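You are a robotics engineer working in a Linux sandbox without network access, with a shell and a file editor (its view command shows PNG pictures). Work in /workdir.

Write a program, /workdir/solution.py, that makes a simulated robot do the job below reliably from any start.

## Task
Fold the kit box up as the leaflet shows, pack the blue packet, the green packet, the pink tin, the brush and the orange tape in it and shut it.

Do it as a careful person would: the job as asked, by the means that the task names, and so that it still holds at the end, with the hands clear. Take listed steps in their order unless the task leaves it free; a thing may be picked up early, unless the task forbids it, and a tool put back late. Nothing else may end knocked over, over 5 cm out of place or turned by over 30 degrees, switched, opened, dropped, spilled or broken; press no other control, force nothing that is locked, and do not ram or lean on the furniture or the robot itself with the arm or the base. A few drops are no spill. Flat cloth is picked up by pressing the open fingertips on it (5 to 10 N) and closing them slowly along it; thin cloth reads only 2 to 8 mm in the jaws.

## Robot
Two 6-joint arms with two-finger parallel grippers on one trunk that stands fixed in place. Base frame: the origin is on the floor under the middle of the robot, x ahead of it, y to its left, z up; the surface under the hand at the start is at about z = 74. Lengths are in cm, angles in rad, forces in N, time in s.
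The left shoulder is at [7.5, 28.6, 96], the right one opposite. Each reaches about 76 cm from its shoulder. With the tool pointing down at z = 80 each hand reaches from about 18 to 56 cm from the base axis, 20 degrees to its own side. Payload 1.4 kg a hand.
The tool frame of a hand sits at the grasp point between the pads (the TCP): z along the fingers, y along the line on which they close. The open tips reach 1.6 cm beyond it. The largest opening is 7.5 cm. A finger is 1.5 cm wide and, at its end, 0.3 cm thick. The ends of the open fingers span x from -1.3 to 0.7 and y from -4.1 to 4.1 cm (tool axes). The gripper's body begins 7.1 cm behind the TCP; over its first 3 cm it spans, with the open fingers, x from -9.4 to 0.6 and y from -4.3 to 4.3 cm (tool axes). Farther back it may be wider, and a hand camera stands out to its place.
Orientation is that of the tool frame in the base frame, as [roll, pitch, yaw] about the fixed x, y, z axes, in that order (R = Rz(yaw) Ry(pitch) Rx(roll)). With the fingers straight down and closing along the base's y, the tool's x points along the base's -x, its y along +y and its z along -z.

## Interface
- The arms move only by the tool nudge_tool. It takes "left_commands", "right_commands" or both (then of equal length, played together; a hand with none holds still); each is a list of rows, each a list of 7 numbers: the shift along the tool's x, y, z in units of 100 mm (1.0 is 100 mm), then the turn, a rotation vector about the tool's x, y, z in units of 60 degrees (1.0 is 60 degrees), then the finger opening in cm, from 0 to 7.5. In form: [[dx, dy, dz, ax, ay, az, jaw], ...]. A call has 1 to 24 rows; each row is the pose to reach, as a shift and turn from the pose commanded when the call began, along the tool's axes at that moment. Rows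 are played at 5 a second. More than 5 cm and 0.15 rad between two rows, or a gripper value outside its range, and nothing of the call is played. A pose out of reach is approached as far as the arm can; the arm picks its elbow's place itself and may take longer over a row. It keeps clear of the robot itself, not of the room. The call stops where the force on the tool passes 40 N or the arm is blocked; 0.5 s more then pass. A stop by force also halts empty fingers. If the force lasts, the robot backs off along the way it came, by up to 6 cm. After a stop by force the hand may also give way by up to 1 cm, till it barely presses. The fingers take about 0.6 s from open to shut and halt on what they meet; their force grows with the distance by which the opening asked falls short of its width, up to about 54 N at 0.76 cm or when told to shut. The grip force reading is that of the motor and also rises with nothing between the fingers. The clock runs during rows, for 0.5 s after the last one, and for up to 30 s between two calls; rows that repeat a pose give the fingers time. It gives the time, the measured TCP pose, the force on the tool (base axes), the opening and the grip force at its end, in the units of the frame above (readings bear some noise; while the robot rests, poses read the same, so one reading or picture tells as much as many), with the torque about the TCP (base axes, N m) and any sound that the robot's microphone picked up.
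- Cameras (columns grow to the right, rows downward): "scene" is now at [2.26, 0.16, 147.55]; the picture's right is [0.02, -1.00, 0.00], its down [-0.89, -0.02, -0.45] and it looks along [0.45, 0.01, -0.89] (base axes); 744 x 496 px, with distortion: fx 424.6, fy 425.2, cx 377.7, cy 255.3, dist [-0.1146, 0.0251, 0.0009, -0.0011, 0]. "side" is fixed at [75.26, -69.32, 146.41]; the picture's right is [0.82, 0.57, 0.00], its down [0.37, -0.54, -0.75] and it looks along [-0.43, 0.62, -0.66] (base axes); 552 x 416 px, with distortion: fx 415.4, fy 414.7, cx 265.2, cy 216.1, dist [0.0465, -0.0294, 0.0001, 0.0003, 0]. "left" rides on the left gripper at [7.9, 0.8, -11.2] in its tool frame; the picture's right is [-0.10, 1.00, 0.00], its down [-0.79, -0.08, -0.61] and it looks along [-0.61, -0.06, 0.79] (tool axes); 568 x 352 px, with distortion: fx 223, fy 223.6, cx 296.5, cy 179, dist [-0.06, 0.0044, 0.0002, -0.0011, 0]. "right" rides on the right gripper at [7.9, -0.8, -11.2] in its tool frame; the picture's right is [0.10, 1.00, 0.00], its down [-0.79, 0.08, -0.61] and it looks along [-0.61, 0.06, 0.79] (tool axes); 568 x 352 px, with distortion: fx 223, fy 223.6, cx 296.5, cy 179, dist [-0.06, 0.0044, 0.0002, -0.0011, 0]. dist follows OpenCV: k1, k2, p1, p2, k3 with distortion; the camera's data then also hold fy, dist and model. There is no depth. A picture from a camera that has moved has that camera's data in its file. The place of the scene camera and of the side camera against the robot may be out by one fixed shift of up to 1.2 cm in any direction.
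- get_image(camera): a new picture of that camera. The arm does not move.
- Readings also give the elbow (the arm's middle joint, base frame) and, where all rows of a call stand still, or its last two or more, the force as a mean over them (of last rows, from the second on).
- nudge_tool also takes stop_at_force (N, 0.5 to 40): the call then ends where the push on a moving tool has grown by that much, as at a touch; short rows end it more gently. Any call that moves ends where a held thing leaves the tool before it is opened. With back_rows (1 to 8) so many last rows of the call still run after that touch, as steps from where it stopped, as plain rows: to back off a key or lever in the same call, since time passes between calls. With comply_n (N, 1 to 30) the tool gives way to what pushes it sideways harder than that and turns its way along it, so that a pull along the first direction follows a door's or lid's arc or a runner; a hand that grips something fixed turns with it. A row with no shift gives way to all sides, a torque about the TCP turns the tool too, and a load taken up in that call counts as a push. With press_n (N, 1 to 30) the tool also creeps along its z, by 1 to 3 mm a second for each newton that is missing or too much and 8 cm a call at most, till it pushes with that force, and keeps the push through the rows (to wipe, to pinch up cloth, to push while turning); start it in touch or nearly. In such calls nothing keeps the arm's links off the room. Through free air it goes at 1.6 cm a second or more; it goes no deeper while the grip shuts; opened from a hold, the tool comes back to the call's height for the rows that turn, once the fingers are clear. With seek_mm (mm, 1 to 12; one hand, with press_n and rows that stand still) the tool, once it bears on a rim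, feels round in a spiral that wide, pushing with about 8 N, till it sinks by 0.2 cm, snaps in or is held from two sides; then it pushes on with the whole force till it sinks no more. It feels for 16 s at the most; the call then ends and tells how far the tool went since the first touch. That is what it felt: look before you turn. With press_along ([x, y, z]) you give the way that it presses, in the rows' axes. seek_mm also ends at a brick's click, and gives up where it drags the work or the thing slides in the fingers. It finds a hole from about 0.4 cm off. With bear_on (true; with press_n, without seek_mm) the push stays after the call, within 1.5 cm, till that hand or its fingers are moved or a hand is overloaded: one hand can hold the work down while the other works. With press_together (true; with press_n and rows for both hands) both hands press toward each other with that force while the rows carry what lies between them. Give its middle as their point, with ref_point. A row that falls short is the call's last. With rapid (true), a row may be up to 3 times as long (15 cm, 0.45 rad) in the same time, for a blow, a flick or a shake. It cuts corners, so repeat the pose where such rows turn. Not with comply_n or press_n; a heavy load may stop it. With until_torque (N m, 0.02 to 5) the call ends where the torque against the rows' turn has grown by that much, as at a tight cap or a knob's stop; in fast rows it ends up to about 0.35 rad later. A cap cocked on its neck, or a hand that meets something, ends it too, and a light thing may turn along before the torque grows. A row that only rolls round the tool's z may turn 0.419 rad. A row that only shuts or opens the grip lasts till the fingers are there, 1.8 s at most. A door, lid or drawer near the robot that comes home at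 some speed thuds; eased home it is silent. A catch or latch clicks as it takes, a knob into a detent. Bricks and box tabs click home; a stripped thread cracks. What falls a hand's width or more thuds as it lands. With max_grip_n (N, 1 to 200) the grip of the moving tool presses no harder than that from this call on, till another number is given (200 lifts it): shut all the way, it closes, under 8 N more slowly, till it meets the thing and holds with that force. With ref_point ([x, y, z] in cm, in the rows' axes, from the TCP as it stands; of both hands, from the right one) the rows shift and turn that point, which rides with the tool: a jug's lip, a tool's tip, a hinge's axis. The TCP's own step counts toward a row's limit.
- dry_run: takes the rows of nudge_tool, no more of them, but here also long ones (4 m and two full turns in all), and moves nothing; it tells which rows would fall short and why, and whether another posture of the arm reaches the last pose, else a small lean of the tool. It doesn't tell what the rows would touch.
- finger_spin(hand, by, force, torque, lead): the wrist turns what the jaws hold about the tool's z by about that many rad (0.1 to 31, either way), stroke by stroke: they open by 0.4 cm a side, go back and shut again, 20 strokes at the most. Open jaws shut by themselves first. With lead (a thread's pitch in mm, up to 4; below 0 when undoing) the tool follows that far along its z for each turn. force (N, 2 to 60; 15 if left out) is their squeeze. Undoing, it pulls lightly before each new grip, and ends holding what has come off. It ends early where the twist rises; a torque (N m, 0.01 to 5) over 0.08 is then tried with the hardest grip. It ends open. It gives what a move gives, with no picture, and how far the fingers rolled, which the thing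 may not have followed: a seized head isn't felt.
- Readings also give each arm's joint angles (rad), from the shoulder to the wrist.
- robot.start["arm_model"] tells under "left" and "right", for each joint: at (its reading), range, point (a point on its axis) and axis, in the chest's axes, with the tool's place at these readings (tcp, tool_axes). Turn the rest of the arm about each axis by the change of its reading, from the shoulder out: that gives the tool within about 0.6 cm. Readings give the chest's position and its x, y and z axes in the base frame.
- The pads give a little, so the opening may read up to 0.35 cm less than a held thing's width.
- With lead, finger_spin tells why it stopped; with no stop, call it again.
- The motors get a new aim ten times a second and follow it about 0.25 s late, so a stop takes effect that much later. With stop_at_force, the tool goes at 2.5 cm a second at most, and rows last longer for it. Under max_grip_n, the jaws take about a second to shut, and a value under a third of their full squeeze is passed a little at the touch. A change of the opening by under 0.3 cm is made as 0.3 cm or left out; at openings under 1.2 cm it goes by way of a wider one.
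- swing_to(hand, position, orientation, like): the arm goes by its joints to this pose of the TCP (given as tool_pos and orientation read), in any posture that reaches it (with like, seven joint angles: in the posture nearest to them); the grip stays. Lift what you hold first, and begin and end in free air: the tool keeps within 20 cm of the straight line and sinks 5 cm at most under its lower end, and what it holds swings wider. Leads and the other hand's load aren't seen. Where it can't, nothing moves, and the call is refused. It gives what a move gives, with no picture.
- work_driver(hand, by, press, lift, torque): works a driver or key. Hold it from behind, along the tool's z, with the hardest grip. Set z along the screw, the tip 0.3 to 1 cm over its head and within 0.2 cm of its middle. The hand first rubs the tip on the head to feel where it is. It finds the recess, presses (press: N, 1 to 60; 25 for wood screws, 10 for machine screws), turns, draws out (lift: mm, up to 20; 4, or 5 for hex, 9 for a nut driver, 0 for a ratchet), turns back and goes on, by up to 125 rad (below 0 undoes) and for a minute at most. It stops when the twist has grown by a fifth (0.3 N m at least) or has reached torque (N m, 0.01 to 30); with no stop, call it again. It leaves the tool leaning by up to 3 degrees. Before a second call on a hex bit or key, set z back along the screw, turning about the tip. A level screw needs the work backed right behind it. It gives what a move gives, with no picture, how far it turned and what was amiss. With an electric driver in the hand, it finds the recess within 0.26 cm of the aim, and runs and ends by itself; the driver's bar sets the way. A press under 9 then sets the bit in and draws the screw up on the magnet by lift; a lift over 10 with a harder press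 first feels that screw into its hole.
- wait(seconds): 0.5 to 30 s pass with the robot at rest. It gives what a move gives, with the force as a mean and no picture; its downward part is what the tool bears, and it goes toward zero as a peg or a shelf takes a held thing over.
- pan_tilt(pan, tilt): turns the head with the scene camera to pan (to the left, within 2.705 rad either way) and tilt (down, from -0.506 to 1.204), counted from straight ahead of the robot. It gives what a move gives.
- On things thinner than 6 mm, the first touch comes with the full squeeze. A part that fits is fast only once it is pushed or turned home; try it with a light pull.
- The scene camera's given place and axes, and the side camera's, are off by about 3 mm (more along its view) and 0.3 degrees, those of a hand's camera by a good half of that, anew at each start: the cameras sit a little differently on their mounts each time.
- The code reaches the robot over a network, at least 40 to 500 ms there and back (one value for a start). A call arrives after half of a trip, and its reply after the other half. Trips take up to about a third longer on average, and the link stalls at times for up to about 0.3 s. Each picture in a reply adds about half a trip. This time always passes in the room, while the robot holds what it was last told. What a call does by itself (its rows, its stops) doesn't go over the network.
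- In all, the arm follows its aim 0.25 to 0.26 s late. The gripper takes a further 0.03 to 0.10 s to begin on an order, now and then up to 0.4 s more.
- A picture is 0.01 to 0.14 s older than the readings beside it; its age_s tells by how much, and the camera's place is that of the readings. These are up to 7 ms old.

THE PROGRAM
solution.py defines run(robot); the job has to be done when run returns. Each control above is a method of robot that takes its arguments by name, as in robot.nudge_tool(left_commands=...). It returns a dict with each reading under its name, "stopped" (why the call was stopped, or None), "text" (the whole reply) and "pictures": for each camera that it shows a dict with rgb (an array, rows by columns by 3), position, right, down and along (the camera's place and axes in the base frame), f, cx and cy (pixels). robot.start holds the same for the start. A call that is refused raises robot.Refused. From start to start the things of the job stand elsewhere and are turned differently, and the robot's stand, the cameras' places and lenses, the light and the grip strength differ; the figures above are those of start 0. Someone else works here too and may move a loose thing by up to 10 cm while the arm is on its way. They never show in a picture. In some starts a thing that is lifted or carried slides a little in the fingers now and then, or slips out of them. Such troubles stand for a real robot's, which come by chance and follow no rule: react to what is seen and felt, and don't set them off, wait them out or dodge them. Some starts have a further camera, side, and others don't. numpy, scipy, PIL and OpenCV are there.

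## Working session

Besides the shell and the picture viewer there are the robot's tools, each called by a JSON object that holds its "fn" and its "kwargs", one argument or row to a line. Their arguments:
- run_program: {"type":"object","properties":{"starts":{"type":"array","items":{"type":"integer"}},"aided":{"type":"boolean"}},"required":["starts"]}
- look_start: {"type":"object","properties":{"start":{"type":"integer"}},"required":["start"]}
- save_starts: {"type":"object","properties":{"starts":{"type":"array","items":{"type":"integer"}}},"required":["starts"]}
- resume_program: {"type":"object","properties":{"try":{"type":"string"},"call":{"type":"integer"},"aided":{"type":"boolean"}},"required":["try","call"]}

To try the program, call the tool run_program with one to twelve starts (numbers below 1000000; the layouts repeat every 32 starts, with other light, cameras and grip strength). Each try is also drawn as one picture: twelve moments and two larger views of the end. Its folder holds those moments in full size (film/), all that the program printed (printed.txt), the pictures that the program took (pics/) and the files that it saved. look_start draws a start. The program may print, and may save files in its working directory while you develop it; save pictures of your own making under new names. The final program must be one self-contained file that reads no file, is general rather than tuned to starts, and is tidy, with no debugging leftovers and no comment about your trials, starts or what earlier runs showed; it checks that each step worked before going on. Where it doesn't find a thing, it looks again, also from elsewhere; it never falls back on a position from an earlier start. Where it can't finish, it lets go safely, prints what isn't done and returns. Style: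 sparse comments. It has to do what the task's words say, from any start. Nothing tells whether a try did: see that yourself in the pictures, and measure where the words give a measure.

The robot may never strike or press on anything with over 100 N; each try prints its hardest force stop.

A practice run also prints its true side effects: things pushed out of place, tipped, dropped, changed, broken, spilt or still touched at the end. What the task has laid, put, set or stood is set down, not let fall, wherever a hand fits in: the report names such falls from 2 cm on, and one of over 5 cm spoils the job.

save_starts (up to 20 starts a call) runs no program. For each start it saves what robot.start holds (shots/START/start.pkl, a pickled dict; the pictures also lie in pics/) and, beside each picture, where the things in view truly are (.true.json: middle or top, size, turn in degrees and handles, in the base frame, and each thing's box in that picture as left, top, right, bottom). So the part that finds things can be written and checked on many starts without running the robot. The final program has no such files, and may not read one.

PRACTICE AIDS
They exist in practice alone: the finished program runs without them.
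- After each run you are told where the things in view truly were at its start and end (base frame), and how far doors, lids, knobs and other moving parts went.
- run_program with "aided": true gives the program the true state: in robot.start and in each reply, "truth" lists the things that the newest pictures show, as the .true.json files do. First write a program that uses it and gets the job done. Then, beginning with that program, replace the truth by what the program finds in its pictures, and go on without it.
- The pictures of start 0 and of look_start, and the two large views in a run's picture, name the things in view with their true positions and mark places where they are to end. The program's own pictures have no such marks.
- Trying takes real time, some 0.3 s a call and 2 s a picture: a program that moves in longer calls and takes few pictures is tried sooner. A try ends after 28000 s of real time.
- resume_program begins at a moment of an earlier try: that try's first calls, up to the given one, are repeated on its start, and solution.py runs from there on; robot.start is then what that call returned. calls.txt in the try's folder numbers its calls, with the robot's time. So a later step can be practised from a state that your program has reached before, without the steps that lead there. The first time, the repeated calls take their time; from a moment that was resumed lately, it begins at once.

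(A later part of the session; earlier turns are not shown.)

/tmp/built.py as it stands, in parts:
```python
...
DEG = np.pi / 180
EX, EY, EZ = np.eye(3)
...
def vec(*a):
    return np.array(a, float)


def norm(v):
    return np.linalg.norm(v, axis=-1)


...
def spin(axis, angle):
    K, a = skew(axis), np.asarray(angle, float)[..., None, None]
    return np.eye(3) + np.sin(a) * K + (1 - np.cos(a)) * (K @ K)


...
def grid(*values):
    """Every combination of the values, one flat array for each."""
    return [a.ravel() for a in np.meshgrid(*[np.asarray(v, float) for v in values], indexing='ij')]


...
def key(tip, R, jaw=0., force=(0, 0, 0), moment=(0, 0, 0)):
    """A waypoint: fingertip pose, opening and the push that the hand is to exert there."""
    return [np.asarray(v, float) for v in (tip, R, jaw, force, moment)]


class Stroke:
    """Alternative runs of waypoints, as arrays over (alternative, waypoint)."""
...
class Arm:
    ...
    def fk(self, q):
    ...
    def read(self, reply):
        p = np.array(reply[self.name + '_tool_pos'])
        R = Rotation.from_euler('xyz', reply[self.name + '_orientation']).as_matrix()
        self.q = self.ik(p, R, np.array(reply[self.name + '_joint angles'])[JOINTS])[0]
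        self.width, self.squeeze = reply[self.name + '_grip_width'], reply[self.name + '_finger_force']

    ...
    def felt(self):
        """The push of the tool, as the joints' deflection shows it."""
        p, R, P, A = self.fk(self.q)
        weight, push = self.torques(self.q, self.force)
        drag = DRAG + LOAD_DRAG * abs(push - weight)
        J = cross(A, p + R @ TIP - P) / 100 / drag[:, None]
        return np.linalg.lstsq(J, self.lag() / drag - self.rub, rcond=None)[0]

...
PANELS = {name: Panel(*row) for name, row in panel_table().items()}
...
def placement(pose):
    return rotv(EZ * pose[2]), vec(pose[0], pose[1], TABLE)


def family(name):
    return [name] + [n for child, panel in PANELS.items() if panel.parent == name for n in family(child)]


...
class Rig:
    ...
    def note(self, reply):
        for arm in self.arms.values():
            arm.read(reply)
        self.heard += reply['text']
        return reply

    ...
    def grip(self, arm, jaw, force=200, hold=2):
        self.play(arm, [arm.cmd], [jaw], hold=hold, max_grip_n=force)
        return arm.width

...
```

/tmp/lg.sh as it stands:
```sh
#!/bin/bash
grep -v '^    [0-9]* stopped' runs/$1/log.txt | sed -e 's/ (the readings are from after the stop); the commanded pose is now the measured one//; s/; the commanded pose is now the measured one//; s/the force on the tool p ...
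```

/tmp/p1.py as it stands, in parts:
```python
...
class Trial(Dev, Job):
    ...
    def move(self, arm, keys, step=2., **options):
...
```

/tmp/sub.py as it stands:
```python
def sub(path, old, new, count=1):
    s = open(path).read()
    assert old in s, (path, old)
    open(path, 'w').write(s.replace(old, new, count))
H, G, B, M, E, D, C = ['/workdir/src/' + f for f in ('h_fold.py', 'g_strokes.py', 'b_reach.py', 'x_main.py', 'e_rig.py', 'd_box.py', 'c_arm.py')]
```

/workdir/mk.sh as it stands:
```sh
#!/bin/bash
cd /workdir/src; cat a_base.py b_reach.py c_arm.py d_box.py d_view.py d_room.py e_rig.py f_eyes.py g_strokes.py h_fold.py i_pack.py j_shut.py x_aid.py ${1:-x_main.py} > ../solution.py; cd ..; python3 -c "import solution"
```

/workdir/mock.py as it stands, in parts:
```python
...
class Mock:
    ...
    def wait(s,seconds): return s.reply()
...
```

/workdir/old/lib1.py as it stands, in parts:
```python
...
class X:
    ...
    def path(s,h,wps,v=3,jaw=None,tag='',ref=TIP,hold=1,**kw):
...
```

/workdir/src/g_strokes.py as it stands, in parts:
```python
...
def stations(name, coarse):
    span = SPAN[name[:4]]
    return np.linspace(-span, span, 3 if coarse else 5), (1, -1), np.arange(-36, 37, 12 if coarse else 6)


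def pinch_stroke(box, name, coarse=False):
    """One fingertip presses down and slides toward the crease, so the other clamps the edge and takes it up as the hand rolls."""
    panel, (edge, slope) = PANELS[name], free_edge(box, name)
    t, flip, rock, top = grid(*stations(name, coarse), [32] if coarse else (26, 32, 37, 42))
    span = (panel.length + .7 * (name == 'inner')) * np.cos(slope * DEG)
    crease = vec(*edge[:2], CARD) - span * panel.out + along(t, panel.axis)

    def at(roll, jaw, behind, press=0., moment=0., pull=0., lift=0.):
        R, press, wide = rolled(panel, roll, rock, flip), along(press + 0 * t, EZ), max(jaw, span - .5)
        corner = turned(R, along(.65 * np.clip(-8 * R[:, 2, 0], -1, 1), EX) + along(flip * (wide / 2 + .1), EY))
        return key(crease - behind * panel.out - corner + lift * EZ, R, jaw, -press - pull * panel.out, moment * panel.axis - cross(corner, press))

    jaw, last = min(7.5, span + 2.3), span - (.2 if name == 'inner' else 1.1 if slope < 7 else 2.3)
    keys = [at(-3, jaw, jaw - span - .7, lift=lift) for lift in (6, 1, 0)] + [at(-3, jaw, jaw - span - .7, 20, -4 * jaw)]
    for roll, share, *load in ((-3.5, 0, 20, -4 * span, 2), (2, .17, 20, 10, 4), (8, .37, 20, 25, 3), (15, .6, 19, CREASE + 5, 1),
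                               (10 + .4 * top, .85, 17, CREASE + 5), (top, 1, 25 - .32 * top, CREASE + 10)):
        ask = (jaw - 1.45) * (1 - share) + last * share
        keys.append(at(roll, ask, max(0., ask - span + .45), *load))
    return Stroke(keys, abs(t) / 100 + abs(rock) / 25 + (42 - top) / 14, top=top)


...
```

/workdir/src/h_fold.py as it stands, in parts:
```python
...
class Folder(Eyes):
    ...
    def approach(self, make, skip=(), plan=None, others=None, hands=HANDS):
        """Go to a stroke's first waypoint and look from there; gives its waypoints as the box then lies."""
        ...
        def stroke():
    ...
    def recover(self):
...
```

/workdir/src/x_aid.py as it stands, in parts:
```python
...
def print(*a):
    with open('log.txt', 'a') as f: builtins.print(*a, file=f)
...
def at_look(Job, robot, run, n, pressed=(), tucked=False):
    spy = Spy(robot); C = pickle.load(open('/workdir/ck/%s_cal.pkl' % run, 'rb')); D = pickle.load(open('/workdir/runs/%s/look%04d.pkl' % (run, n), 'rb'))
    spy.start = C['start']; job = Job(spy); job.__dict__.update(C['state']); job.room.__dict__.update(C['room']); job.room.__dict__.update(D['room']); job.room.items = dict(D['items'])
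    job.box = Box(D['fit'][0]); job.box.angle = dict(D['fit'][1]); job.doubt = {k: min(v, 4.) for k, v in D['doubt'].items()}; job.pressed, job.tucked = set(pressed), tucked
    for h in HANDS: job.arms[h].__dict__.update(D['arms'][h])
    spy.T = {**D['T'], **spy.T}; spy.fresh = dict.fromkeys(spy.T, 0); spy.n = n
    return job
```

```bash
cd /workdir; cat > /tmp/p3.py <<'EOF'

class Trial(Dev, Job):
    def trial(self, name, want, roll, press):
        def make():
            s = pinch_stroke(self.box, name); t, flip, rock, top = grid(*stations(name, False), (26, 32, 37, 42))
            s.cost = s.cost + 9 * abs(rock - want) + (top - 26)
            for k in ('tip', 'R', 'jaw', 'force', 'moment'): setattr(s, k, getattr(s, k)[:, :5])
            s.rock, s.flip = rock, flip
            return s
        plan, keys = self.approach(make, family(name)); arm = plan.arm
        R0 = placement(self.box.pose)[0]; out, axis = R0 @ PANELS[name].out, R0 @ PANELS[name].axis
        self.move(arm, keys[:2]); self.move(arm, keys[2:3], step=1.)
        tip, R, jaw = keys[3][:3]; jaw = float(jaw); R = spin(axis, (roll + 3) * DEG) @ R
        def at(j): return key(tip + (-.7 if j < jaw else 0) * out + (jaw - .7 - j) / 2 * out * (j < jaw) + .35 * out * (j < jaw), R, j, -press * EZ, (press * j / 2 - 10) * axis)
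        self.move(arm, [at(jaw)], step=1.); res = []
        for j in jaw - vec(1., 1.35, 1.7, 2.05, 2.4, 2.75):
            self.move(arm, [at(j)], step=1., hold=1); a = arm.width, arm.squeeze
            self.note(self.robot.wait(seconds=1.5)); res.append('%.2f: %.2f/%.0f %.2f/%.0f' % (j, *a, arm.width, arm.squeeze))
        print(name, arm.name[0], 'rock', plan.stroke.rock, plan.stroke.flip, 'roll', roll, press, 'F', arm.felt(), '|'.join(res))
        self.move(arm, [key(tip, R, 7.5), keys[0]])


def run(robot):
    job = at_look(Trial, robot, '074_start14', 146)
    for a in (('side+', 18, -2, 20), ('side+', 18, -2, 28), ('flap', 0, -2, 20), ('flap', 18, -2, 20), ('flap', -18, -2, 20), ('inner', 0, -2, 20)):
        try: job.trial(*a)
        except Trouble as e: print(a, e); job.recover()
EOF
./mk.sh /tmp/p3.py
```

```text
(no output)
```

{"fn": "resume_program", "kwargs": {
  "try": "074_start14",
  "call": 146,
  "aided": true
}}

```text
start 14: the program ran to its end; ended at 342 s after 28 calls; force stops 0; side effects: none; picture: runs/080_start14/film.png
truly, at the start (base frame, cm): kit box middle [48.4, -6.0, 74.1], turned 6.0 degrees; blue packet middle [55.9, -34.0, 74.9], turned -132.0 degrees; kit box inside top [48.3, -5.8, 74.3], turned 6.0 degrees; green packet middle [46.2, -47.1, 74.9], turned -34.0 degrees; pink tin middle [68.1, -36.1, 74.8], turned 173.0 degrees; brush middle [43.4, 50.3, 74.9], turned -57.0 degrees; orange tape middle [42.3, 34.6, 74.9], turned 94.0 degrees; kit box left lid wing middle [34.4, 16.0, 74.1], turned to 0.0 degrees (shut 90.0, open 0.0); kit box left back ear middle [34.5, 4.3, 74.1], turned to 0.0 degrees (shut 90.0, open 0.0); kit box left side middle [35.7, -7.3, 74.1], turned to 0.0 degrees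 (shut 90.0, open 0.0); kit box lid middle [46.1, 16.8, 74.1], turned to 0.0 degrees (shut 90.0, open 0.0); kit box back wall middle [47.2, 5.6, 74.1], turned to -0.0 degrees (shut 90.0, open 0.0); kit box lid flap middle [45.0, 27.5, 74.1], turned to 0.0 degrees (shut 90.0, open 0.0); kit box left front ear middle [36.9, -19.0, 74.1], turned to -0.0 degrees (shut 90.0, open 0.0); kit box right lid wing middle [57.7, 18.3, 74.1], turned to 0.0 degrees (shut 90.0, open 0.0); kit box inner wall middle [50.1, -23.4, 74.1], turned to -0.0 degrees (shut 90.0, open 0.0)
truly, at the end (base frame, cm): kit box middle [45.2, -5.1, 74.2], turned 28.0 degrees; blue packet middle [55.9, -34.0, 74.9], turned -132.0 degrees; kit box inside top [45.1, -5.0, 74.3], turned 28.0 degrees; green packet middle [46.2, -47.1, 74.9], turned -34.0 degrees; pink tin middle [68.1, -36.1, 74.8], turned 173.0 degrees; brush middle [43.4, 50.3, 74.9], turned -57.0 degrees; orange tape middle [42.3, 34.6, 74.9], turned 94.0 degrees; kit box inner wall middle [53.5, -20.5, 74.2], turned to 1.0 degrees (shut 90.0, open 0.0); kit box wall top middle [52.1, -18.0, 74.2], turned to 0.1 degrees (shut 90.0, open 0.0); kit box front wall middle [50.8, -15.5, 74.2], turned to -0.2 degrees (shut 90.0, open 0.0); kit box left front ear middle [40.7, -20.9, 76.4], turned to 0.0 degrees (shut 90.0, open 0.0); kit box right front ear middle [62.0, -9.5, 74.2], turned to 0.9 degrees (shut 90.0, open 0.0); kit box left side middle [35.2, -10.5, 76.4], turned to 61.1 degrees (shut 90.0, open 0.0); kit box right side middle [56.4, 0.9, 74.2], turned to 0.5 degrees (shut 90.0, open 0.0); kit box lid flap middle [29.3, 24.5, 74.2], turned to 0.0 degrees (shut 90.0, open 0.0); kit box back wall middle [39.7, 5.2, 74.2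], turned to 0.1 degrees (shut 90.0, open 0.0)
truly, parts that move: kit box left lid wing turns from 90 (shut) to 0 (open) degrees: 0 at the start, 0 to 0.1 on the way, 0.1 at the end; kit box left back ear turns from 90 (shut) to 0 (open) degrees: 0 at the start, 0 to 0.2 on the way, 0.2 at the end; kit box left side turns from 90 (shut) to 0 (open) degrees: 0 at the start, 0 to 61.3 on the way, 61.1 at the end; kit box lid turns from 90 (shut) to 0 (open) degrees: 0 at the start, 0 to 0.1 on the way, 0.1 at the end; kit box back wall turns from 90 (shut) to 0 (open) degrees: -0 at the start, -0.2 to 0.1 on the way, 0.1 at the end; kit box lid flap turns from 90 (shut) to 0 (open) degrees: 0 at the start, 0 to 0 on the way, 0 at the end; kit box left front ear turns from 90 (shut) to 0 (open) degrees: -0 at the start, -0 to -0 on the way, 0 at the end; kit box right lid wing turns from 90 (shut) to 0 (open) degrees: 0 at the start, 0 to 0.3 on the way, 0.3 at the end
```

```bash
cd /workdir; /tmp/lg.sh 080_start14 260 | head -24
```

```text
('side+', 18, -2, 20) no posture for the stroke
('side+', 18, -2, 28) no posture for the stroke
('flap', 0, -2, 20) no posture for the stroke
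('flap', 18, -2, 20) no posture for the stroke
('flap', -18, -2, 20) no posture for the stroke
inner r rock [0.] [1.] roll -2 20 F [1.2 -1.2 -18 ] 6.50: 6.72/12 6.72/12|6.15: 6.34/12 6.34/11|5.80: 6.05/11 6.05/11|5.45: 5.65/10 5.65/11|5.10: 5.33/10 5.33/10|4.75: 4.83/4 4.83/4
```

```bash
cd /workdir; python3 - <<'EOF'
import sys; sys.path.append('/tmp')
from sub import *
P='/tmp/p3.py'
sub(P,"s.cost + 9 * abs(rock - want) + (top - 26)","s.cost + .2 * abs(abs(rock) - want) + (top - 26) / 5")
sub(P,"def trial(self, name, want, roll, press):","def trial(self, name, want, roll, press, grip=200):")
sub(P,"step=1., hold=1); a =","step=1., hold=1, max_grip_n=grip); a =")
sub(P,"self.note(self.robot.wait(seconds=1.5)); res.append('%.2f: %.2f/%.0f %.2f/%.0f' % (j, *a, arm.width, arm.squeeze))","res.append('%.2f: %.2f/%.0f' % (j, *a))")
sub(P,"        print(name,","        print('lag', ((arm.cmd - arm.q) * 100).round(), '%.1f' % norm(arm.fk(arm.cmd)[0] - arm.fk(arm.q)[0]), name,")
sub(P,"(('side+', 18, -2, 20), ('side+', 18, -2, 28), ('flap', 0, -2, 20), ('flap', 18, -2, 20), ('flap', -18, -2, 20), ('inner', 0, -2, 20))",
 "(('side+', 18, -2, 20), ('side+', 18, -2, 20, 29), ('side+', 18, -2, 25), ('side+', 18, -2, 30), ('inner', 0, -2, 20, 29), ('inner', 18, -2, 20), ('inner', 0, -2, 30))")
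EOF
./mk.sh /tmp/p3.py
```

```text
(no output)
```

{"fn": "resume_program", "kwargs": {
  "try": "074_start14",
  "call": 146,
  "aided": true
}}

```text
start 14: the program ran to its end; ended at 452 s after 93 calls; force stops 0; side effects: none; picture: runs/081_start14/film.png
truly, at the start (base frame, cm): kit box middle [48.4, -6.0, 74.1], turned 6.0 degrees; blue packet middle [55.9, -34.0, 74.9], turned -132.0 degrees; kit box inside top [48.3, -5.8, 74.3], turned 6.0 degrees; green packet middle [46.2, -47.1, 74.9], turned -34.0 degrees; pink tin middle [68.1, -36.1, 74.8], turned 173.0 degrees; brush middle [43.4, 50.3, 74.9], turned -57.0 degrees; orange tape middle [42.3, 34.6, 74.9], turned 94.0 degrees; kit box left lid wing middle [34.4, 16.0, 74.1], turned to 0.0 degrees (shut 90.0, open 0.0); kit box left back ear middle [34.5, 4.3, 74.1], turned to 0.0 degrees (shut 90.0, open 0.0); kit box left side middle [35.7, -7.3, 74.1], turned to 0.0 degrees (shut 90.0, open 0.0); kit box lid middle [46.1, 16.8, 74.1], turned to 0.0 degrees (shut 90.0, open 0.0); kit box back wall middle [47.2, 5.6, 74.1], turned to -0.0 degrees (shut 90.0, open 0.0); kit box lid flap middle [45.0, 27.5, 74.1], turned to 0.0 degrees (shut 90.0, open 0.0); kit box left front ear middle [36.9, -19.0, 74.1], turned to -0.0 degrees (shut 90.0, open 0.0); kit box right lid wing middle [57.7, 18.3, 74.1], turned to 0.0 degrees (shut 90.0, open 0.0); kit box inner wall middle [50.1, -23.4, 74.1], turned to -0.0 degrees (shut 90.0, open 0.0)
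truly, at the end (base frame, cm): kit box middle [42.9, -5.3, 74.2], turned 29.0 degrees; blue packet middle [55.9, -34.0, 74.9], turned -132.0 degrees; kit box inside top [42.9, -5.2, 74.3], turned 29.0 degrees; green packet middle [46.2, -47.1, 74.9], turned -34.0 degrees; pink tin middle [68.1, -36.1, 74.8], turned 173.0 degrees; brush middle [43.4, 50.3, 74.9], turned -57.0 degrees; orange tape middle [42.3, 34.6, 74.9], turned 94.0 degrees; kit box inner wall middle [51.4, -20.6, 74.2], turned to 0.7 degrees (shut 90.0, open 0.0); kit box wall top middle [50.1, -18.1, 74.2], turned to -0.4 degrees (shut 90.0, open 0.0); kit box front wall middle [48.7, -15.6, 74.2], turned to -0.2 degrees (shut 90.0, open 0.0); kit box left front ear middle [38.7, -21.1, 76.4], turned to 0.0 degrees (shut 90.0, open 0.0); kit box right front ear middle [59.8, -9.4, 74.2], turned to 0.5 degrees (shut 90.0, open 0.0); kit box left side middle [33.0, -10.9, 76.4], turned to 60.4 degrees (shut 90.0, open 0.0); kit box right side middle [54.1, 0.9, 74.2], turned to 0.2 degrees (shut 90.0, open 0.0); kit box lid flap middle [26.6, 24.1, 74.1], turned to 0.0 degrees (shut 90.0, open 0.0); kit box back wall middle [37.2, 4.9, 74.1], turned to 0.0 degrees (shut 90.0, open 0.0)
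truly, parts that move: kit box left lid wing turns from 90 (shut) to 0 (open) degrees: 0 at the start, 0 to 0.1 on the way, 0.1 at the end; kit box left back ear turns from 90 (shut) to 0 (open) degrees: 0 at the start, 0 to 0.2 on the way, 0.1 at the end; kit box left side turns from 90 (shut) to 0 (open) degrees: 0 at the start, 0 to 61.3 on the way, 60.4 at the end; kit box lid turns from 90 (shut) to 0 (open) degrees: 0 at the start, -0.2 to 0.1 on the way, -0 at the end; kit box back wall turns from 90 (shut) to 0 (open) degrees: -0 at the start, -0.2 to 0.2 on the way, 0 at the end; kit box lid flap turns from 90 (shut) to 0 (open) degrees: 0 at the start, 0 to 0 on the way, 0 at the end; kit box left front ear turns from 90 (shut) to 0 (open) degrees: -0 at the start, -0 to -0 on the way, 0 at the end; kit box right lid wing turns from 90 (shut) to 0 (open) degrees: 0 at the start, 0 to 0.3 on the way, 0.3 at the end
```

```bash
cd /workdir; /tmp/lg.sh 081_start14 260 | head -24
```

```text
lag [-1 13 4 6 4 -3.] 9.4 side+ l rock [-18.] [-1.] roll -2 20 F [1.2 0.5 -16.7] 6.35: 6.57/10|6.00: 6.05/3|5.65: 5.80/7|5.30: 5.44/7|4.95: 5.00/3|4.60: 4.72/6
lag [-1 13 4 6 4 -3.] 9.3 side+ l rock [-18.] [-1.] roll -2 20 F [1.3 0.2 -17.1] 6.35: 6.40/1|6.00: 6.15/8|5.65: 5.82/8|5.30: 5.46/7|4.95: 5.08/6|4.60: 4.72/6
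lag [-1 15 7 5 5 -3.] 11.1 side+ l rock [-18.] [-1.] roll -2 25 F [1.8 -0.1 -23.1] 6.35: 6.36/0|6.00: 6.17/10|5.65: 5.88/11|5.30: 5.38/4|4.95: 5.19/10|4.60: 4.72/7
lag [-1 17 8 5 7 -4.] 13.1 side+ l rock [-18.] [-1.] roll -2 30 F [2.1 -0 -27.8] 6.35: 6.40/0|6.00: 6.26/13|5.65: 5.88/11|5.30: 5.52/12|4.95: 5.17/12|4.60: 4.83/12
lag [-1 10 4 -8 3 -2.] 5.9 inner r rock [0.] [1.] roll -2 20 F [0.8 -1.4 -19.2] 6.50: 6.64/7|6.15: 6.34/10|5.80: 6.07/11|5.45: 5.67/10|5.10: 5.25/10|4.75: 5.23/25
lag [-1 11 5 7 4 -3.] 8.6 inner r rock [18.] [1.] roll -2 20 F [0.6 -0.9 -19.1] 6.50: 6.68/10|6.15: 6.28/5|5.80: 5.94/9|5.45: 5.61/9|5.10: 5.29/10|4.75: 4.81/5
lag [-1 15 6 -11 4 -1.] 8.3 inner r rock [0.] [1.] roll -2 30 F [1.3 -1.2 -28.1] 6.50: 6.64/7|6.15: 6.47/18|5.80: 5.69/11|5.45: 5.69/11|5.10: 5.42/15|4.75: 4.87/0
```

```bash
cd /workdir; cat > /tmp/e.py <<'EOF'
import sys; sys.path.append('/tmp')
from sub import *
s=open(G).read()
a=s.index("    jaw, last = min(7.5, span + 2.3)"); b=s.index("    return Stroke(keys, abs(t) / 100 + abs(rock) / 25 + (42 - top)")
new='''    jaw = min(7.5, span + 1.85)
    shortfall = (-.4, -.2, 0, .1, .2, .2) if name == 'inner' else (-.4, .1, .5, .8, 1., 1.2 if slope < 7 else 2.2)
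    keys = [at(-3, jaw, jaw - span - .7, lift=lift) for lift in (6, 1, 0)] + [at(-3, jaw, jaw - span - .7, 20, -4 * jaw)]
    for roll, short, press, moment, pull in zip((-3.5, 2, 7, 14, 10 + .4 * top, top), shortfall, (22, 28, 28, 26, 19, 25 - .32 * top),
                                                (-4 * span, 10, 25, 40, 40, 45), (2, 4, 3, 1, 0, 0)):
        keys.append(at(roll, span - short, max(0., .4 - short), press, moment, pull))
'''
open(G,'w').write(s[:a]+new+s[b:])
sub(G,"One fingertip presses down and slides toward the crease, so the other clamps","One fingertip presses down and slides into the crease, so the other clamps")
EOF
python3 /tmp/e.py; ./mk.sh /tmp/p1.py
```

```text
(no output)
```

{"fn": "resume_program", "kwargs": {
  "try": "074_start14",
  "call": 146,
  "aided": true
}}

```text
start 14: the program ran to its end; ended at 317 s after 16 calls; force stops 0; side effects: wj kit right side is still touched; picture: runs/082_start14/film.png
truly, at the start (base frame, cm): kit box middle [48.4, -6.0, 74.1], turned 6.0 degrees; blue packet middle [55.9, -34.0, 74.9], turned -132.0 degrees; kit box inside top [48.3, -5.8, 74.3], turned 6.0 degrees; green packet middle [46.2, -47.1, 74.9], turned -34.0 degrees; pink tin middle [68.1, -36.1, 74.8], turned 173.0 degrees; brush middle [43.4, 50.3, 74.9], turned -57.0 degrees; orange tape middle [42.3, 34.6, 74.9], turned 94.0 degrees; kit box left lid wing middle [34.4, 16.0, 74.1], turned to 0.0 degrees (shut 90.0, open 0.0); kit box left back ear middle [34.5, 4.3, 74.1], turned to 0.0 degrees (shut 90.0, open 0.0); kit box left side middle [35.7, -7.3, 74.1], turned to 0.0 degrees (shut 90.0, open 0.0); kit box lid middle [46.1, 16.8, 74.1], turned to 0.0 degrees (shut 90.0, open 0.0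); kit box back wall middle [47.2, 5.6, 74.1], turned to -0.0 degrees (shut 90.0, open 0.0); kit box lid flap middle [45.0, 27.5, 74.1], turned to 0.0 degrees (shut 90.0, open 0.0); kit box left front ear middle [36.9, -19.0, 74.1], turned to -0.0 degrees (shut 90.0, open 0.0); kit box right lid wing middle [57.7, 18.3, 74.1], turned to 0.0 degrees (shut 90.0, open 0.0); kit box inner wall middle [50.1, -23.4, 74.1], turned to -0.0 degrees (shut 90.0, open 0.0)
truly, at the end (base frame, cm): kit box middle [45.4, -5.7, 74.1], turned 28.0 degrees; blue packet middle [55.9, -34.0, 74.9], turned -132.0 degrees; kit box inside top [45.3, -5.5, 74.3], turned 28.0 degrees; green packet middle [46.2, -47.1, 74.9], turned -34.0 degrees; pink tin middle [68.1, -36.1, 74.8], turned 173.0 degrees; brush middle [43.4, 50.3, 74.9], turned -57.0 degrees; orange tape middle [42.3, 34.6, 74.9], turned 94.0 degrees; kit box right back ear middle [51.0, 10.6, 74.2], turned to 0.8 degrees (shut 90.0, open 0.0); kit box right side middle [56.6, 0.3, 74.2], turned to 0.2 degrees (shut 90.0, open 0.0); kit box back wall middle [39.8, 4.6, 74.2], turned to 0.2 degrees (shut 90.0, open 0.0); kit box right lid wing middle [44.6, 20.3, 74.2], turned to 0.3 degrees (shut 90.0, open 0.0); kit box right front ear middle [62.2, -10.0, 74.2], turned to 0.9 degrees (shut 90.0, open 0.0); kit box lid middle [34.5, 14.5, 74.2], turned to -0.2 degrees (shut 90.0, open 0.0); kit box front wall middle [51.0, -16.0, 74.2], turned to 0.4 degrees (shut 90.0, open 0.0); kit box left back ear middle [29.8, -0.8, 76.4], turned to 0.2 degrees (shut 90.0, open 0.0); kit box left side middle [35.4, -11.1, 76.4], turned to 61.0 degrees (shut 90.0, open 0.0)
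truly, parts that move: kit box left lid wing turns from 90 (shut) to 0 (open) degrees: 0 at the start, 0 to 0.1 on the way, 0.1 at the end; kit box left back ear turns from 90 (shut) to 0 (open) degrees: 0 at the start, 0 to 0.2 on the way, 0.2 at the end; kit box left side turns from 90 (shut) to 0 (open) degrees: 0 at the start, 0 to 61.3 on the way, 61 at the end; kit box lid turns from 90 (shut) to 0 (open) degrees: 0 at the start, -0.3 to 0.1 on the way, -0.2 at the end; kit box back wall turns from 90 (shut) to 0 (open) degrees: -0 at the start, -0.2 to 0.3 on the way, 0.2 at the end; kit box lid flap turns from 90 (shut) to 0 (open) degrees: 0 at the start, 0 to 0 on the way, 0 at the end; kit box left front ear turns from 90 (shut) to 0 (open) degrees: -0 at the start, -0 to -0 on the way, 0 at the end; kit box right lid wing turns from 90 (shut) to 0 (open) degrees: 0 at the start, 0 to 0.3 on the way, 0.3 at the end
```

```bash
cd /workdir; /tmp/lg.sh 082_start14 220 | head -24
```

```text
152 side 0 foot [8.81, 0.93] edge [15.71, 0.52] roll -3.5 foot [8.87, 0.97] edge [15.76, 0.5] roll -3.9 w 6.91/6.90 sq 0 F [0.3 0.3 0.1]
154 side 0 foot [9.01, -0.42] edge [15.87, -0.66] roll -2.0 foot [8.82, -0.2] edge [15.68, -0.48] roll -2.3 w 6.87/6.90 sq 0 F [1.9 -0.9 -18 ]
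156 side 0 foot [9.31, -0.46] edge [14.97, -0.7] roll -2.5 foot [9.44, -0.2] edge [15.1, -0.45] roll -2.5 w 5.67/5.45 sq 10 F [-0.4 -0.8 -19.5]
158 side 5 foot [9.44, -0.62] edge [14.67, -0.47] roll 1.6 foot [9.82, -0.01] edge [15.04, 0.19] roll 2.2 w 5.23/4.95 sq 12 F [-0.9 -0.6 -25.1]
160 side 9 foot [9.78, -0.59] edge [14.47, -0.05] roll 6.7 foot [10.32, -0.0] edge [15.0, 0.59] roll 7.2 w 4.72/4.55 sq 6 F [0.3 -0.5 -25 ]
162 side 0 foot [10.26, -0.27] edge [14.37, 0.78] roll 14.3 foot [10.48, 0.02] edge [14.59, 1.09] roll 14.7 w 4.24/4.25 sq 0 F [0.4 -0.2 -2.3]
~~~~~~~~~~^^^^^^^^^^^^^^^^^^^^^^^^^^^^^^^^^^
 File "solution.py", line 836, in play
 raise Trouble(f"the {arm.name} arm {reply['stopped']}")
<run_path>.Trouble: the left arm stopped in row 3 (left hand): the arm was blocked (hand on something outside)
```

```bash
cd /workdir; python3 - <<'EOF'
import sys; sys.path.append('/tmp')
from sub import *
P='/tmp/p3.py'
sub(P,"'074_start14', 146","'074_start14', 56")
sub(P,"(('side+', 18, -2, 20), ('side+', 18, -2, 20, 29), ('side+', 18, -2, 25), ('side+', 18, -2, 30), ('inner', 0, -2, 20, 29), ('inner', 18, -2, 20), ('inner', 0, -2, 30))",
 "(('side-', 0, -2, 20), ('side-', 0, -2, 20, 29), ('side-', 18, -2, 20), ('side-', 0, -5, 20), ('wing-', 0, -2, 20), ('flap', 0, -2, 20), ('inner', 0, -2, 20))")
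sub(P,"vec(1., 1.35, 1.7, 2.05, 2.4, 2.75)","vec(1., 1.35, 1.7, 2.05, 2.4, 2.75)")
EOF
./mk.sh /tmp/p3.py
```

```text
(no output)
```

{"fn": "resume_program", "kwargs": {
  "try": "074_start14",
  "call": 56,
  "aided": true
}}

```text
start 14: the program ran to its end; ended at 293 s after 98 calls; force stops 0; side effects: none; picture: runs/083_start14/film.png
truly, at the start (base frame, cm): kit box middle [48.4, -6.0, 74.1], turned 6.0 degrees; blue packet middle [55.9, -34.0, 74.9], turned -132.0 degrees; kit box inside top [48.3, -5.8, 74.3], turned 6.0 degrees; green packet middle [46.2, -47.1, 74.9], turned -34.0 degrees; pink tin middle [68.1, -36.1, 74.8], turned 173.0 degrees; brush middle [43.4, 50.3, 74.9], turned -57.0 degrees; orange tape middle [42.3, 34.6, 74.9], turned 94.0 degrees; kit box left lid wing middle [34.4, 16.0, 74.1], turned to 0.0 degrees (shut 90.0, open 0.0); kit box left back ear middle [34.5, 4.3, 74.1], turned to 0.0 degrees (shut 90.0, open 0.0); kit box left side middle [35.7, -7.3, 74.1], turned to 0.0 degrees (shut 90.0, open 0.0); kit box lid middle [46.1, 16.8, 74.1], turned to 0.0 degrees (shut 90.0, open 0.0); kit box back wall middle [47.2, 5.6, 74.1], turned to -0.0 degrees (shut 90.0, open 0.0); kit box lid flap middle [45.0, 27.5, 74.1], turned to 0.0 degrees (shut 90.0, open 0.0); kit box left front ear middle [36.9, -19.0, 74.1], turned to -0.0 degrees (shut 90.0, open 0.0); kit box right lid wing middle [57.7, 18.3, 74.1], turned to 0.0 degrees (shut 90.0, open 0.0); kit box inner wall middle [50.1, -23.4, 74.1], turned to -0.0 degrees (shut 90.0, open 0.0)
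truly, at the end (base frame, cm): kit box middle [52.0, -5.6, 74.2], turned 6.0 degrees; blue packet middle [55.9, -34.0, 74.9], turned -132.0 degrees; kit box inside top [52.0, -5.4, 74.3], turned 6.0 degrees; pink tin middle [68.1, -36.1, 74.8], turned 173.0 degrees; brush middle [43.4, 50.3, 74.9], turned -57.0 degrees; orange tape middle [42.3, 34.6, 74.9], turned 94.0 degrees; kit box inner wall middle [53.9, -22.9, 74.2], turned to 1.4 degrees (shut 90.0, open 0.0); kit box wall top middle [53.6, -20.1, 74.2], turned to -0.1 degrees (shut 90.0, open 0.0); kit box front wall middle [53.3, -17.2, 74.2], turned to -0.1 degrees (shut 90.0, open 0.0); kit box left front ear middle [40.7, -18.6, 74.2], turned to 0.4 degrees (shut 90.0, open 0.0); kit box right front ear middle [65.9, -15.9, 74.2], turned to 0.1 degrees (shut 90.0, open 0.0); kit box left side middle [39.4, -6.9, 74.2], turned to 0.1 degrees (shut 90.0, open 0.0); kit box right side middle [64.7, -4.2, 74.2], turned to 0.0 degrees (shut 90.0, open 0.0); kit box back wall middle [50.8, 6.1, 74.1], turned to 0.0 degrees (shut 90.0, open 0.0); kit box left back ear middle [38.2, 4.7, 74.2], turned to 0.4 degrees (shut 90.0, open 0.0); kit box right back ear middle [63.4, 7.4, 74.2], turned to 0.0 degrees (shut 90.0, open 0.0)
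truly, parts that move: kit box left lid wing turns from 90 (shut) to 0 (open) degrees: 0 at the start, 0 to 2.4 on the way, 0.1 at the end; kit box left back ear turns from 90 (shut) to 0 (open) degrees: 0 at the start, 0 to 0.4 on the way, 0.4 at the end; kit box left side turns from 90 (shut) to 0 (open) degrees: 0 at the start, 0 to 1.7 on the way, 0.1 at the end; kit box lid turns from 90 (shut) to 0 (open) degrees: 0 at the start, 0 to 0.1 on the way, 0 at the end; kit box back wall turns from 90 (shut) to 0 (open) degrees: -0 at the start, -0.1 to 0.1 on the way, 0 at the end; kit box lid flap turns from 90 (shut) to 0 (open) degrees: 0 at the start, 0 to 1.9 on the way, 0.1 at the end; kit box left front ear turns from 90 (shut) to 0 (open) degrees: -0 at the start, -0 to 0.6 on the way, 0.4 at the end; kit box right lid wing turns from 90 (shut) to 0 (open) degrees: 0 at the start, 0 to 0.2 on the way, 0.2 at the end
```

```bash
cd /workdir; /tmp/lg.sh 083_start14 260 | head -24
```

```text
lag [1 7 5 1 -10 2.] 5.6 side- r rock [0.] [-1.] roll -2 20 F [-1.3 0.2 -18.9] 5.90: 5.92/0|5.55: 5.75/11|5.20: 5.27/7|4.85: 5.00/6|4.50: 4.66/10|4.15: 4.33/7
lag [1 7 5 1 -11 2.] 5.8 side- r rock [0.] [-1.] roll -2 20 F [-1.5 0.4 -18.8] 5.90: 5.92/3|5.55: 5.65/6|5.20: 5.33/10|4.85: 5.00/8|4.50: 4.64/8|4.15: 4.28/7
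lag [0 11 6 9 -1 2.] 9.5 side- l rock [18.] [1.] roll -2 20 F [-0.8 -0.1 -18.1] 5.90: 6.05/6|5.55: 5.65/6|5.20: 5.25/5|4.85: 4.98/6|4.50: 4.60/6|4.15: 4.41/10
lag [1 8 6 -1 -7 2.] 6.0 side- r rock [0.] [-1.] roll -5 20 F [-0.7 0 -20.2] 5.90: 5.90/0|5.55: 5.61/0|5.20: 5.19/0|4.85: 4.87/0|4.50: 4.47/1|4.15: 4.18/0
lag [1 7 4 -3 -9 2.] 4.4 wing- l rock [0.] [1.] roll -2 20 F [-0.5 -1.3 -18.4] 5.20: 5.35/7|4.85: 4.96/6|4.50: 4.58/7|4.15: 4.41/12|3.80: 4.01/9|3.45: 3.63/12
lag [-1 9 4 -8 5 -2.] 5.2 flap l rock [0.] [-1.] roll -2 20 F [1 0.6 -17.3] 5.22: 5.27/0|4.87: 5.17/15|4.52: 4.62/2|4.17: 4.33/10|3.82: 3.99/9|3.47: 3.74/12
lag [-1 11 5 -10 5 -2.] 6.4 inner r rock [0.] [1.] roll -2 20 F [0.6 -1 -18.4] 6.47: 6.53/4|6.12: 6.34/13|5.77: 6.01/14|5.42: 5.59/8|5.07: 5.27/10|4.72: 4.85/9
```

```bash
cd /workdir; cat > /tmp/e.py <<'EOF'
import sys; sys.path.append('/tmp')
from sub import *
s=open(G).read()
a=s.index("    jaw = min(7.5, span + 1.85)"); b=s.index("    return Stroke(keys, abs(t) / 100 + abs(rock) / 25 + (42 - top)")
new='''    jaw = min(7.5, span + 1.2)
    keys = [at(-3, jaw, jaw - span - .7, lift=lift) for lift in (6, 1, 0)] + [at(-3, jaw, jaw - span - .7, 27, -3 * jaw)]
    for roll, press, moment, pull in zip((-3, 2, 7, 14, 10 + .4 * top, top), (28, 28, 28, 26, 19, 25 - .32 * top),
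                                         (-3 * span, 10, 25, 40, 40, 45), (3, 4, 3, 1, 0, 0)):
        keys.append(at(roll, span - (1.1 if slope < 7 else 2.2), .4, press, moment, pull))
'''
s=s[:a]+new+s[b:]
s=s.replace("max(jaw, span - .5)","max(jaw, span + .3)")
open(G,'w').write(s)
EOF
python3 /tmp/e.py
cat > /tmp/p3.py <<'EOF'

class Trial(Dev, Job):
    def trial(self, name, forces):
        plan, keys = self.approach(lambda: pinch_stroke(self.box, name), family(name)); arm = plan.arm
        for F in forces:
            self.move(arm, keys[:2]); self.move(arm, keys[2:4], step=1.)
            self.move(arm, [key(*keys[4][:2], keys[3][2], *keys[4][3:])], step=1.)
            self.grip(arm, keys[4][2], F, hold=5); a = arm.width, arm.squeeze
            self.note(self.robot.wait(seconds=1.5))
            print(name, arm.name[0], F, 'ask %.2f' % keys[4][2], a, arm.width, arm.squeeze, arm.felt())
            self.move(arm, [key(*keys[2][:2], arm.jaw)]); self.move(arm, keys[1:2])
        self.move(arm, keys[:1])


def run(robot):
    job = at_look(Trial, robot, '074_start14', 146)
    for a in (('side+', (21, 18, 15, 12, 9)), ('inner', (21, 18, 15, 12))):
        try: job.trial(*a)
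        except Trouble as e: print(a, e); job.recover()
EOF
./mk.sh /tmp/p3.py
```

```text
(no output)
```

{"fn": "resume_program", "kwargs": {
  "try": "074_start14",
  "call": 146,
  "aided": true
}}

```text
start 14: the program ran to its end; ended at 502 s after 76 calls; force stops 0; side effects: none; picture: runs/084_start14/film.png
truly, at the start (base frame, cm): kit box middle [48.4, -6.0, 74.1], turned 6.0 degrees; blue packet middle [55.9, -34.0, 74.9], turned -132.0 degrees; kit box inside top [48.3, -5.8, 74.3], turned 6.0 degrees; green packet middle [46.2, -47.1, 74.9], turned -34.0 degrees; pink tin middle [68.1, -36.1, 74.8], turned 173.0 degrees; brush middle [43.4, 50.3, 74.9], turned -57.0 degrees; orange tape middle [42.3, 34.6, 74.9], turned 94.0 degrees; kit box left lid wing middle [34.4, 16.0, 74.1], turned to 0.0 degrees (shut 90.0, open 0.0); kit box left back ear middle [34.5, 4.3, 74.1], turned to 0.0 degrees (shut 90.0, open 0.0); kit box left side middle [35.7, -7.3, 74.1], turned to 0.0 degrees (shut 90.0, open 0.0); kit box lid middle [46.1, 16.8, 74.1], turned to 0.0 degrees (shut 90.0, open 0.0); kit box back wall middle [47.2, 5.6, 74.1], turned to -0.0 degrees (shut 90.0, open 0.0); kit box lid flap middle [45.0, 27.5, 74.1], turned to 0.0 degrees (shut 90.0, open 0.0); kit box left front ear middle [36.9, -19.0, 74.1], turned to -0.0 degrees (shut 90.0, open 0.0); kit box right lid wing middle [57.7, 18.3, 74.1], turned to 0.0 degrees (shut 90.0, open 0.0); kit box inner wall middle [50.1, -23.4, 74.1], turned to -0.0 degrees (shut 90.0, open 0.0)
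truly, at the end (base frame, cm): kit box middle [44.5, -4.9, 74.2], turned 30.0 degrees; blue packet middle [55.9, -34.0, 74.9], turned -132.0 degrees; kit box inside top [44.4, -4.8, 74.3], turned 30.0 degrees; green packet middle [46.2, -47.1, 74.9], turned -34.0 degrees; pink tin middle [68.1, -36.1, 74.8], turned 173.0 degrees; brush middle [43.4, 50.3, 74.9], turned -57.0 degrees; orange tape middle [42.3, 34.6, 74.9], turned 94.0 degrees; kit box inner wall middle [53.1, -20.1, 74.3], turned to 1.3 degrees (shut 90.0, open 0.0); kit box wall top middle [51.7, -17.6, 74.2], turned to 1.0 degrees (shut 90.0, open 0.0); kit box front wall middle [50.3, -15.1, 74.2], turned to -0.0 degrees (shut 90.0, open 0.0); kit box left front ear middle [40.4, -20.8, 76.4], turned to 0.0 degrees (shut 90.0, open 0.0); kit box right front ear middle [61.4, -8.9, 74.2], turned to 0.7 degrees (shut 90.0, open 0.0); kit box left side middle [34.6, -10.5, 76.4], turned to 60.8 degrees (shut 90.0, open 0.0); kit box right side middle [55.6, 1.3, 74.2], turned to 0.0 degrees (shut 90.0, open 0.0); kit box lid flap middle [27.9, 24.4, 74.1], turned to 0.0 degrees (shut 90.0, open 0.0); kit box back wall middle [38.7, 5.3, 74.1], turned to 0.0 degrees (shut 90.0, open 0.0)
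truly, parts that move: kit box left lid wing turns from 90 (shut) to 0 (open) degrees: 0 at the start, 0 to 0.1 on the way, 0.1 at the end; kit box left back ear turns from 90 (shut) to 0 (open) degrees: 0 at the start, 0 to 0.2 on the way, 0.1 at the end; kit box left side turns from 90 (shut) to 0 (open) degrees: 0 at the start, 0 to 61.3 on the way, 60.8 at the end; kit box lid turns from 90 (shut) to 0 (open) degrees: 0 at the start, -0.1 to 0.1 on the way, -0 at the end; kit box back wall turns from 90 (shut) to 0 (open) degrees: -0 at the start, -0.2 to 0.2 on the way, 0 at the end; kit box lid flap turns from 90 (shut) to 0 (open) degrees: 0 at the start, 0 to 0 on the way, 0 at the end; kit box left front ear turns from 90 (shut) to 0 (open) degrees: -0 at the start, -0 to -0 on the way, 0 at the end; kit box right lid wing turns from 90 (shut) to 0 (open) degrees: 0 at the start, 0 to 0.3 on the way, 0.2 at the end
```

```bash
cd /workdir; /tmp/lg.sh 084_start14 260 | head -24
```

```text
side+ l 21 ask 3.95 (4.89, 17.9) 4.89 18.2 [-0.2 -1 -24.9]
side+ l 18 ask 3.95 (4.98, 14.5) 4.98 14.9 [-0.1 -1 -25.3]
side+ l 15 ask 3.95 (4.7, 11.5) 4.7 10.9 [-0 -0.9 -25.3]
side+ l 12 ask 3.95 (4.83, 12.0) 4.83 11.6 [0 -0.9 -25.3]
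side+ l 9 ask 3.95 (4.66, 12.0) 4.66 12.2 [-0.2 -0.9 -25.1]
inner r 21 ask 4.52 (6.01, 17.9) 6.01 17.0 [0.5 0.6 -26 ]
inner r 18 ask 4.52 (5.67, 15.2) 5.67 14.2 [1 0.7 -26.5]
inner r 15 ask 4.52 (5.56, 12.1) 5.54 11.9 [0.9 0.6 -26.3]
inner r 12 ask 4.52 (5.54, 12.4) 5.54 12.0 [0.9 0.6 -26 ]
```

```bash
cd /workdir; cat > /tmp/e.py <<'EOF'
import sys; sys.path.append('/tmp')
from sub import *
sub(G,"jaw = min(7.5, span + 1.2)","jaw = min(7.5, span + (1.8 if name == 'inner' else 1.5))")
sub(G,"keys.append(at(roll, span - (1.1 if slope < 7 else 2.2), .4, press, moment, pull))","keys.append(at(roll, span - (.4 if name == 'inner' else 1.2 if slope < 7 else 2.2), .3, press, moment, pull))")
sub(H,'''        self.move(arm, keys[2:4], step=1.)
        self.move(arm, keys[4:5], step=.5, hold=2, max_grip_n=29)
''','''        self.move(arm, keys[2:4] + [key(*keys[4][:2], keys[3][2], *keys[4][3:])], step=1.)
        self.grip(arm, keys[4][2], 21, hold=3)
''')
EOF
python3 /tmp/e.py; sed -i 's/for part in \[keys\] if len(keys) < 4 else .*/for part in [keys]:/' /tmp/p1.py; ./mk.sh /tmp/p1.py
```

```text
(no output)
```

{"fn": "resume_program", "kwargs": {
  "try": "074_start14",
  "call": 146,
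  "aided": true
}}

```text
start 14: the program ran to its end; ended at 327 s after 19 calls; force stops 0; side effects: none; picture: runs/085_start14/film.png
truly, at the start (base frame, cm): kit box middle [48.4, -6.0, 74.1], turned 6.0 degrees; blue packet middle [55.9, -34.0, 74.9], turned -132.0 degrees; kit box inside top [48.3, -5.8, 74.3], turned 6.0 degrees; green packet middle [46.2, -47.1, 74.9], turned -34.0 degrees; pink tin middle [68.1, -36.1, 74.8], turned 173.0 degrees; brush middle [43.4, 50.3, 74.9], turned -57.0 degrees; orange tape middle [42.3, 34.6, 74.9], turned 94.0 degrees; kit box left lid wing middle [34.4, 16.0, 74.1], turned to 0.0 degrees (shut 90.0, open 0.0); kit box left back ear middle [34.5, 4.3, 74.1], turned to 0.0 degrees (shut 90.0, open 0.0); kit box left side middle [35.7, -7.3, 74.1], turned to 0.0 degrees (shut 90.0, open 0.0); kit box lid middle [46.1, 16.8, 74.1], turned to 0.0 degrees (shut 90.0, open 0.0); kit box back wall middle [47.2, 5.6, 74.1], turned to -0.0 degrees (shut 90.0, open 0.0); kit box lid flap middle [45.0, 27.5, 74.1], turned to 0.0 degrees (shut 90.0, open 0.0); kit box left front ear middle [36.9, -19.0, 74.1], turned to -0.0 degrees (shut 90.0, open 0.0); kit box right lid wing middle [57.7, 18.3, 74.1], turned to 0.0 degrees (shut 90.0, open 0.0); kit box inner wall middle [50.1, -23.4, 74.1], turned to -0.0 degrees (shut 90.0, open 0.0)
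truly, at the end (base frame, cm): kit box middle [45.3, -5.8, 74.1], turned 28.0 degrees; blue packet middle [55.9, -34.0, 74.9], turned -132.0 degrees; kit box inside top [45.2, -5.6, 74.3], turned 28.0 degrees; green packet middle [46.2, -47.1, 74.9], turned -34.0 degrees; pink tin middle [68.1, -36.1, 74.8], turned 173.0 degrees; brush middle [43.4, 50.3, 74.9], turned -57.0 degrees; orange tape middle [42.3, 34.6, 74.9], turned 94.0 degrees; kit box right back ear middle [51.0, 10.5, 74.2], turned to 0.8 degrees (shut 90.0, open 0.0); kit box right side middle [56.5, 0.2, 74.2], turned to 0.1 degrees (shut 90.0, open 0.0); kit box back wall middle [39.8, 4.6, 74.2], turned to 0.0 degrees (shut 90.0, open 0.0); kit box right lid wing middle [44.6, 20.3, 74.2], turned to 0.3 degrees (shut 90.0, open 0.0); kit box right front ear middle [62.1, -10.1, 74.2], turned to 0.9 degrees (shut 90.0, open 0.0); kit box lid middle [34.5, 14.4, 74.2], turned to -0.0 degrees (shut 90.0, open 0.0); kit box front wall middle [50.9, -16.1, 74.2], turned to 0.1 degrees (shut 90.0, open 0.0); kit box left back ear middle [29.8, -0.9, 76.4], turned to 0.2 degrees (shut 90.0, open 0.0); kit box left side middle [35.3, -11.2, 76.4], turned to 61.1 degrees (shut 90.0, open 0.0)
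truly, parts that move: kit box left lid wing turns from 90 (shut) to 0 (open) degrees: 0 at the start, 0 to 0.1 on the way, 0.1 at the end; kit box left back ear turns from 90 (shut) to 0 (open) degrees: 0 at the start, 0 to 0.2 on the way, 0.2 at the end; kit box left side turns from 90 (shut) to 0 (open) degrees: 0 at the start, 0 to 61.3 on the way, 61.1 at the end; kit box lid turns from 90 (shut) to 0 (open) degrees: 0 at the start, -0.1 to 0.1 on the way, -0 at the end; kit box back wall turns from 90 (shut) to 0 (open) degrees: -0 at the start, -0.2 to 0.2 on the way, 0 at the end; kit box lid flap turns from 90 (shut) to 0 (open) degrees: 0 at the start, 0 to 0 on the way, 0 at the end; kit box left front ear turns from 90 (shut) to 0 (open) degrees: -0 at the start, -0 to -0 on the way, 0 at the end; kit box right lid wing turns from 90 (shut) to 0 (open) degrees: 0 at the start, 0 to 0.3 on the way, 0.3 at the end
```

```bash
cd /workdir; /tmp/lg.sh 085_start14 220 | head -24
```

```text
152 side 0 foot [9.25, 0.93] edge [15.75, 0.54] roll -3.4 foot [9.24, 0.94] edge [15.74, 0.51] roll -3.8 w 6.51/6.55 sq 0 F [0.2 0.2 -0.1]
154 side 0 foot [8.89, -0.68] edge [15.35, -0.95] roll -2.4 foot [9.06, -0.01] edge [15.53, -0.22] roll -1.9 w 6.47/6.55 sq 0 F [-0.4 -0.9 -25.1]
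157 side 0 foot [10.04, 0.07] edge [12.99, 2.63] roll 41.0 foot [10.16, 0.36] edge [13.12, 2.91] roll 40.7 w 3.91/3.85 sq 0 F [-0 1.1 -6.7]
159 side 0 foot [10.16, 0.17] edge [13.13, 2.77] roll 41.3 foot [10.3, 0.27] edge [13.29, 2.85] roll 40.7 w 3.95/3.85 sq 0 F [-0.6 0.6 -1.6]
161 side 0 foot [10.27, 0.4] edge [14.86, 4.47] roll 41.6 foot [10.51, 0.55] edge [15.14, 4.56] roll 40.9 w 6.13/6.15 sq 0 F [0.6 -0.5 -0.1]
163 side 0 foot [8.96, 6.95] edge [16.41, 6.51] roll -3.4 foot [9.05, 7.13] edge [16.5, 6.66] roll -3.6 w 7.46/7.50 sq 0 F [-0 -0.5 0.1]
165 325s pinch l m0.4 side+ [42.] [4.9 17.4 3.9 0.1] | [45 -5 29.] [-0.6 0.5 0.6] s- 62/61
```

```bash
cd /workdir; sed -i 's/for part in \[keys\]:/for part in [keys] if len(keys) < 4 else [keys[:1], keys[1:2], keys[2:3], keys[3:4], keys[4:]]:/' /tmp/p1.py; ./mk.sh /tmp/p1.py
```

```text
(no output)
```

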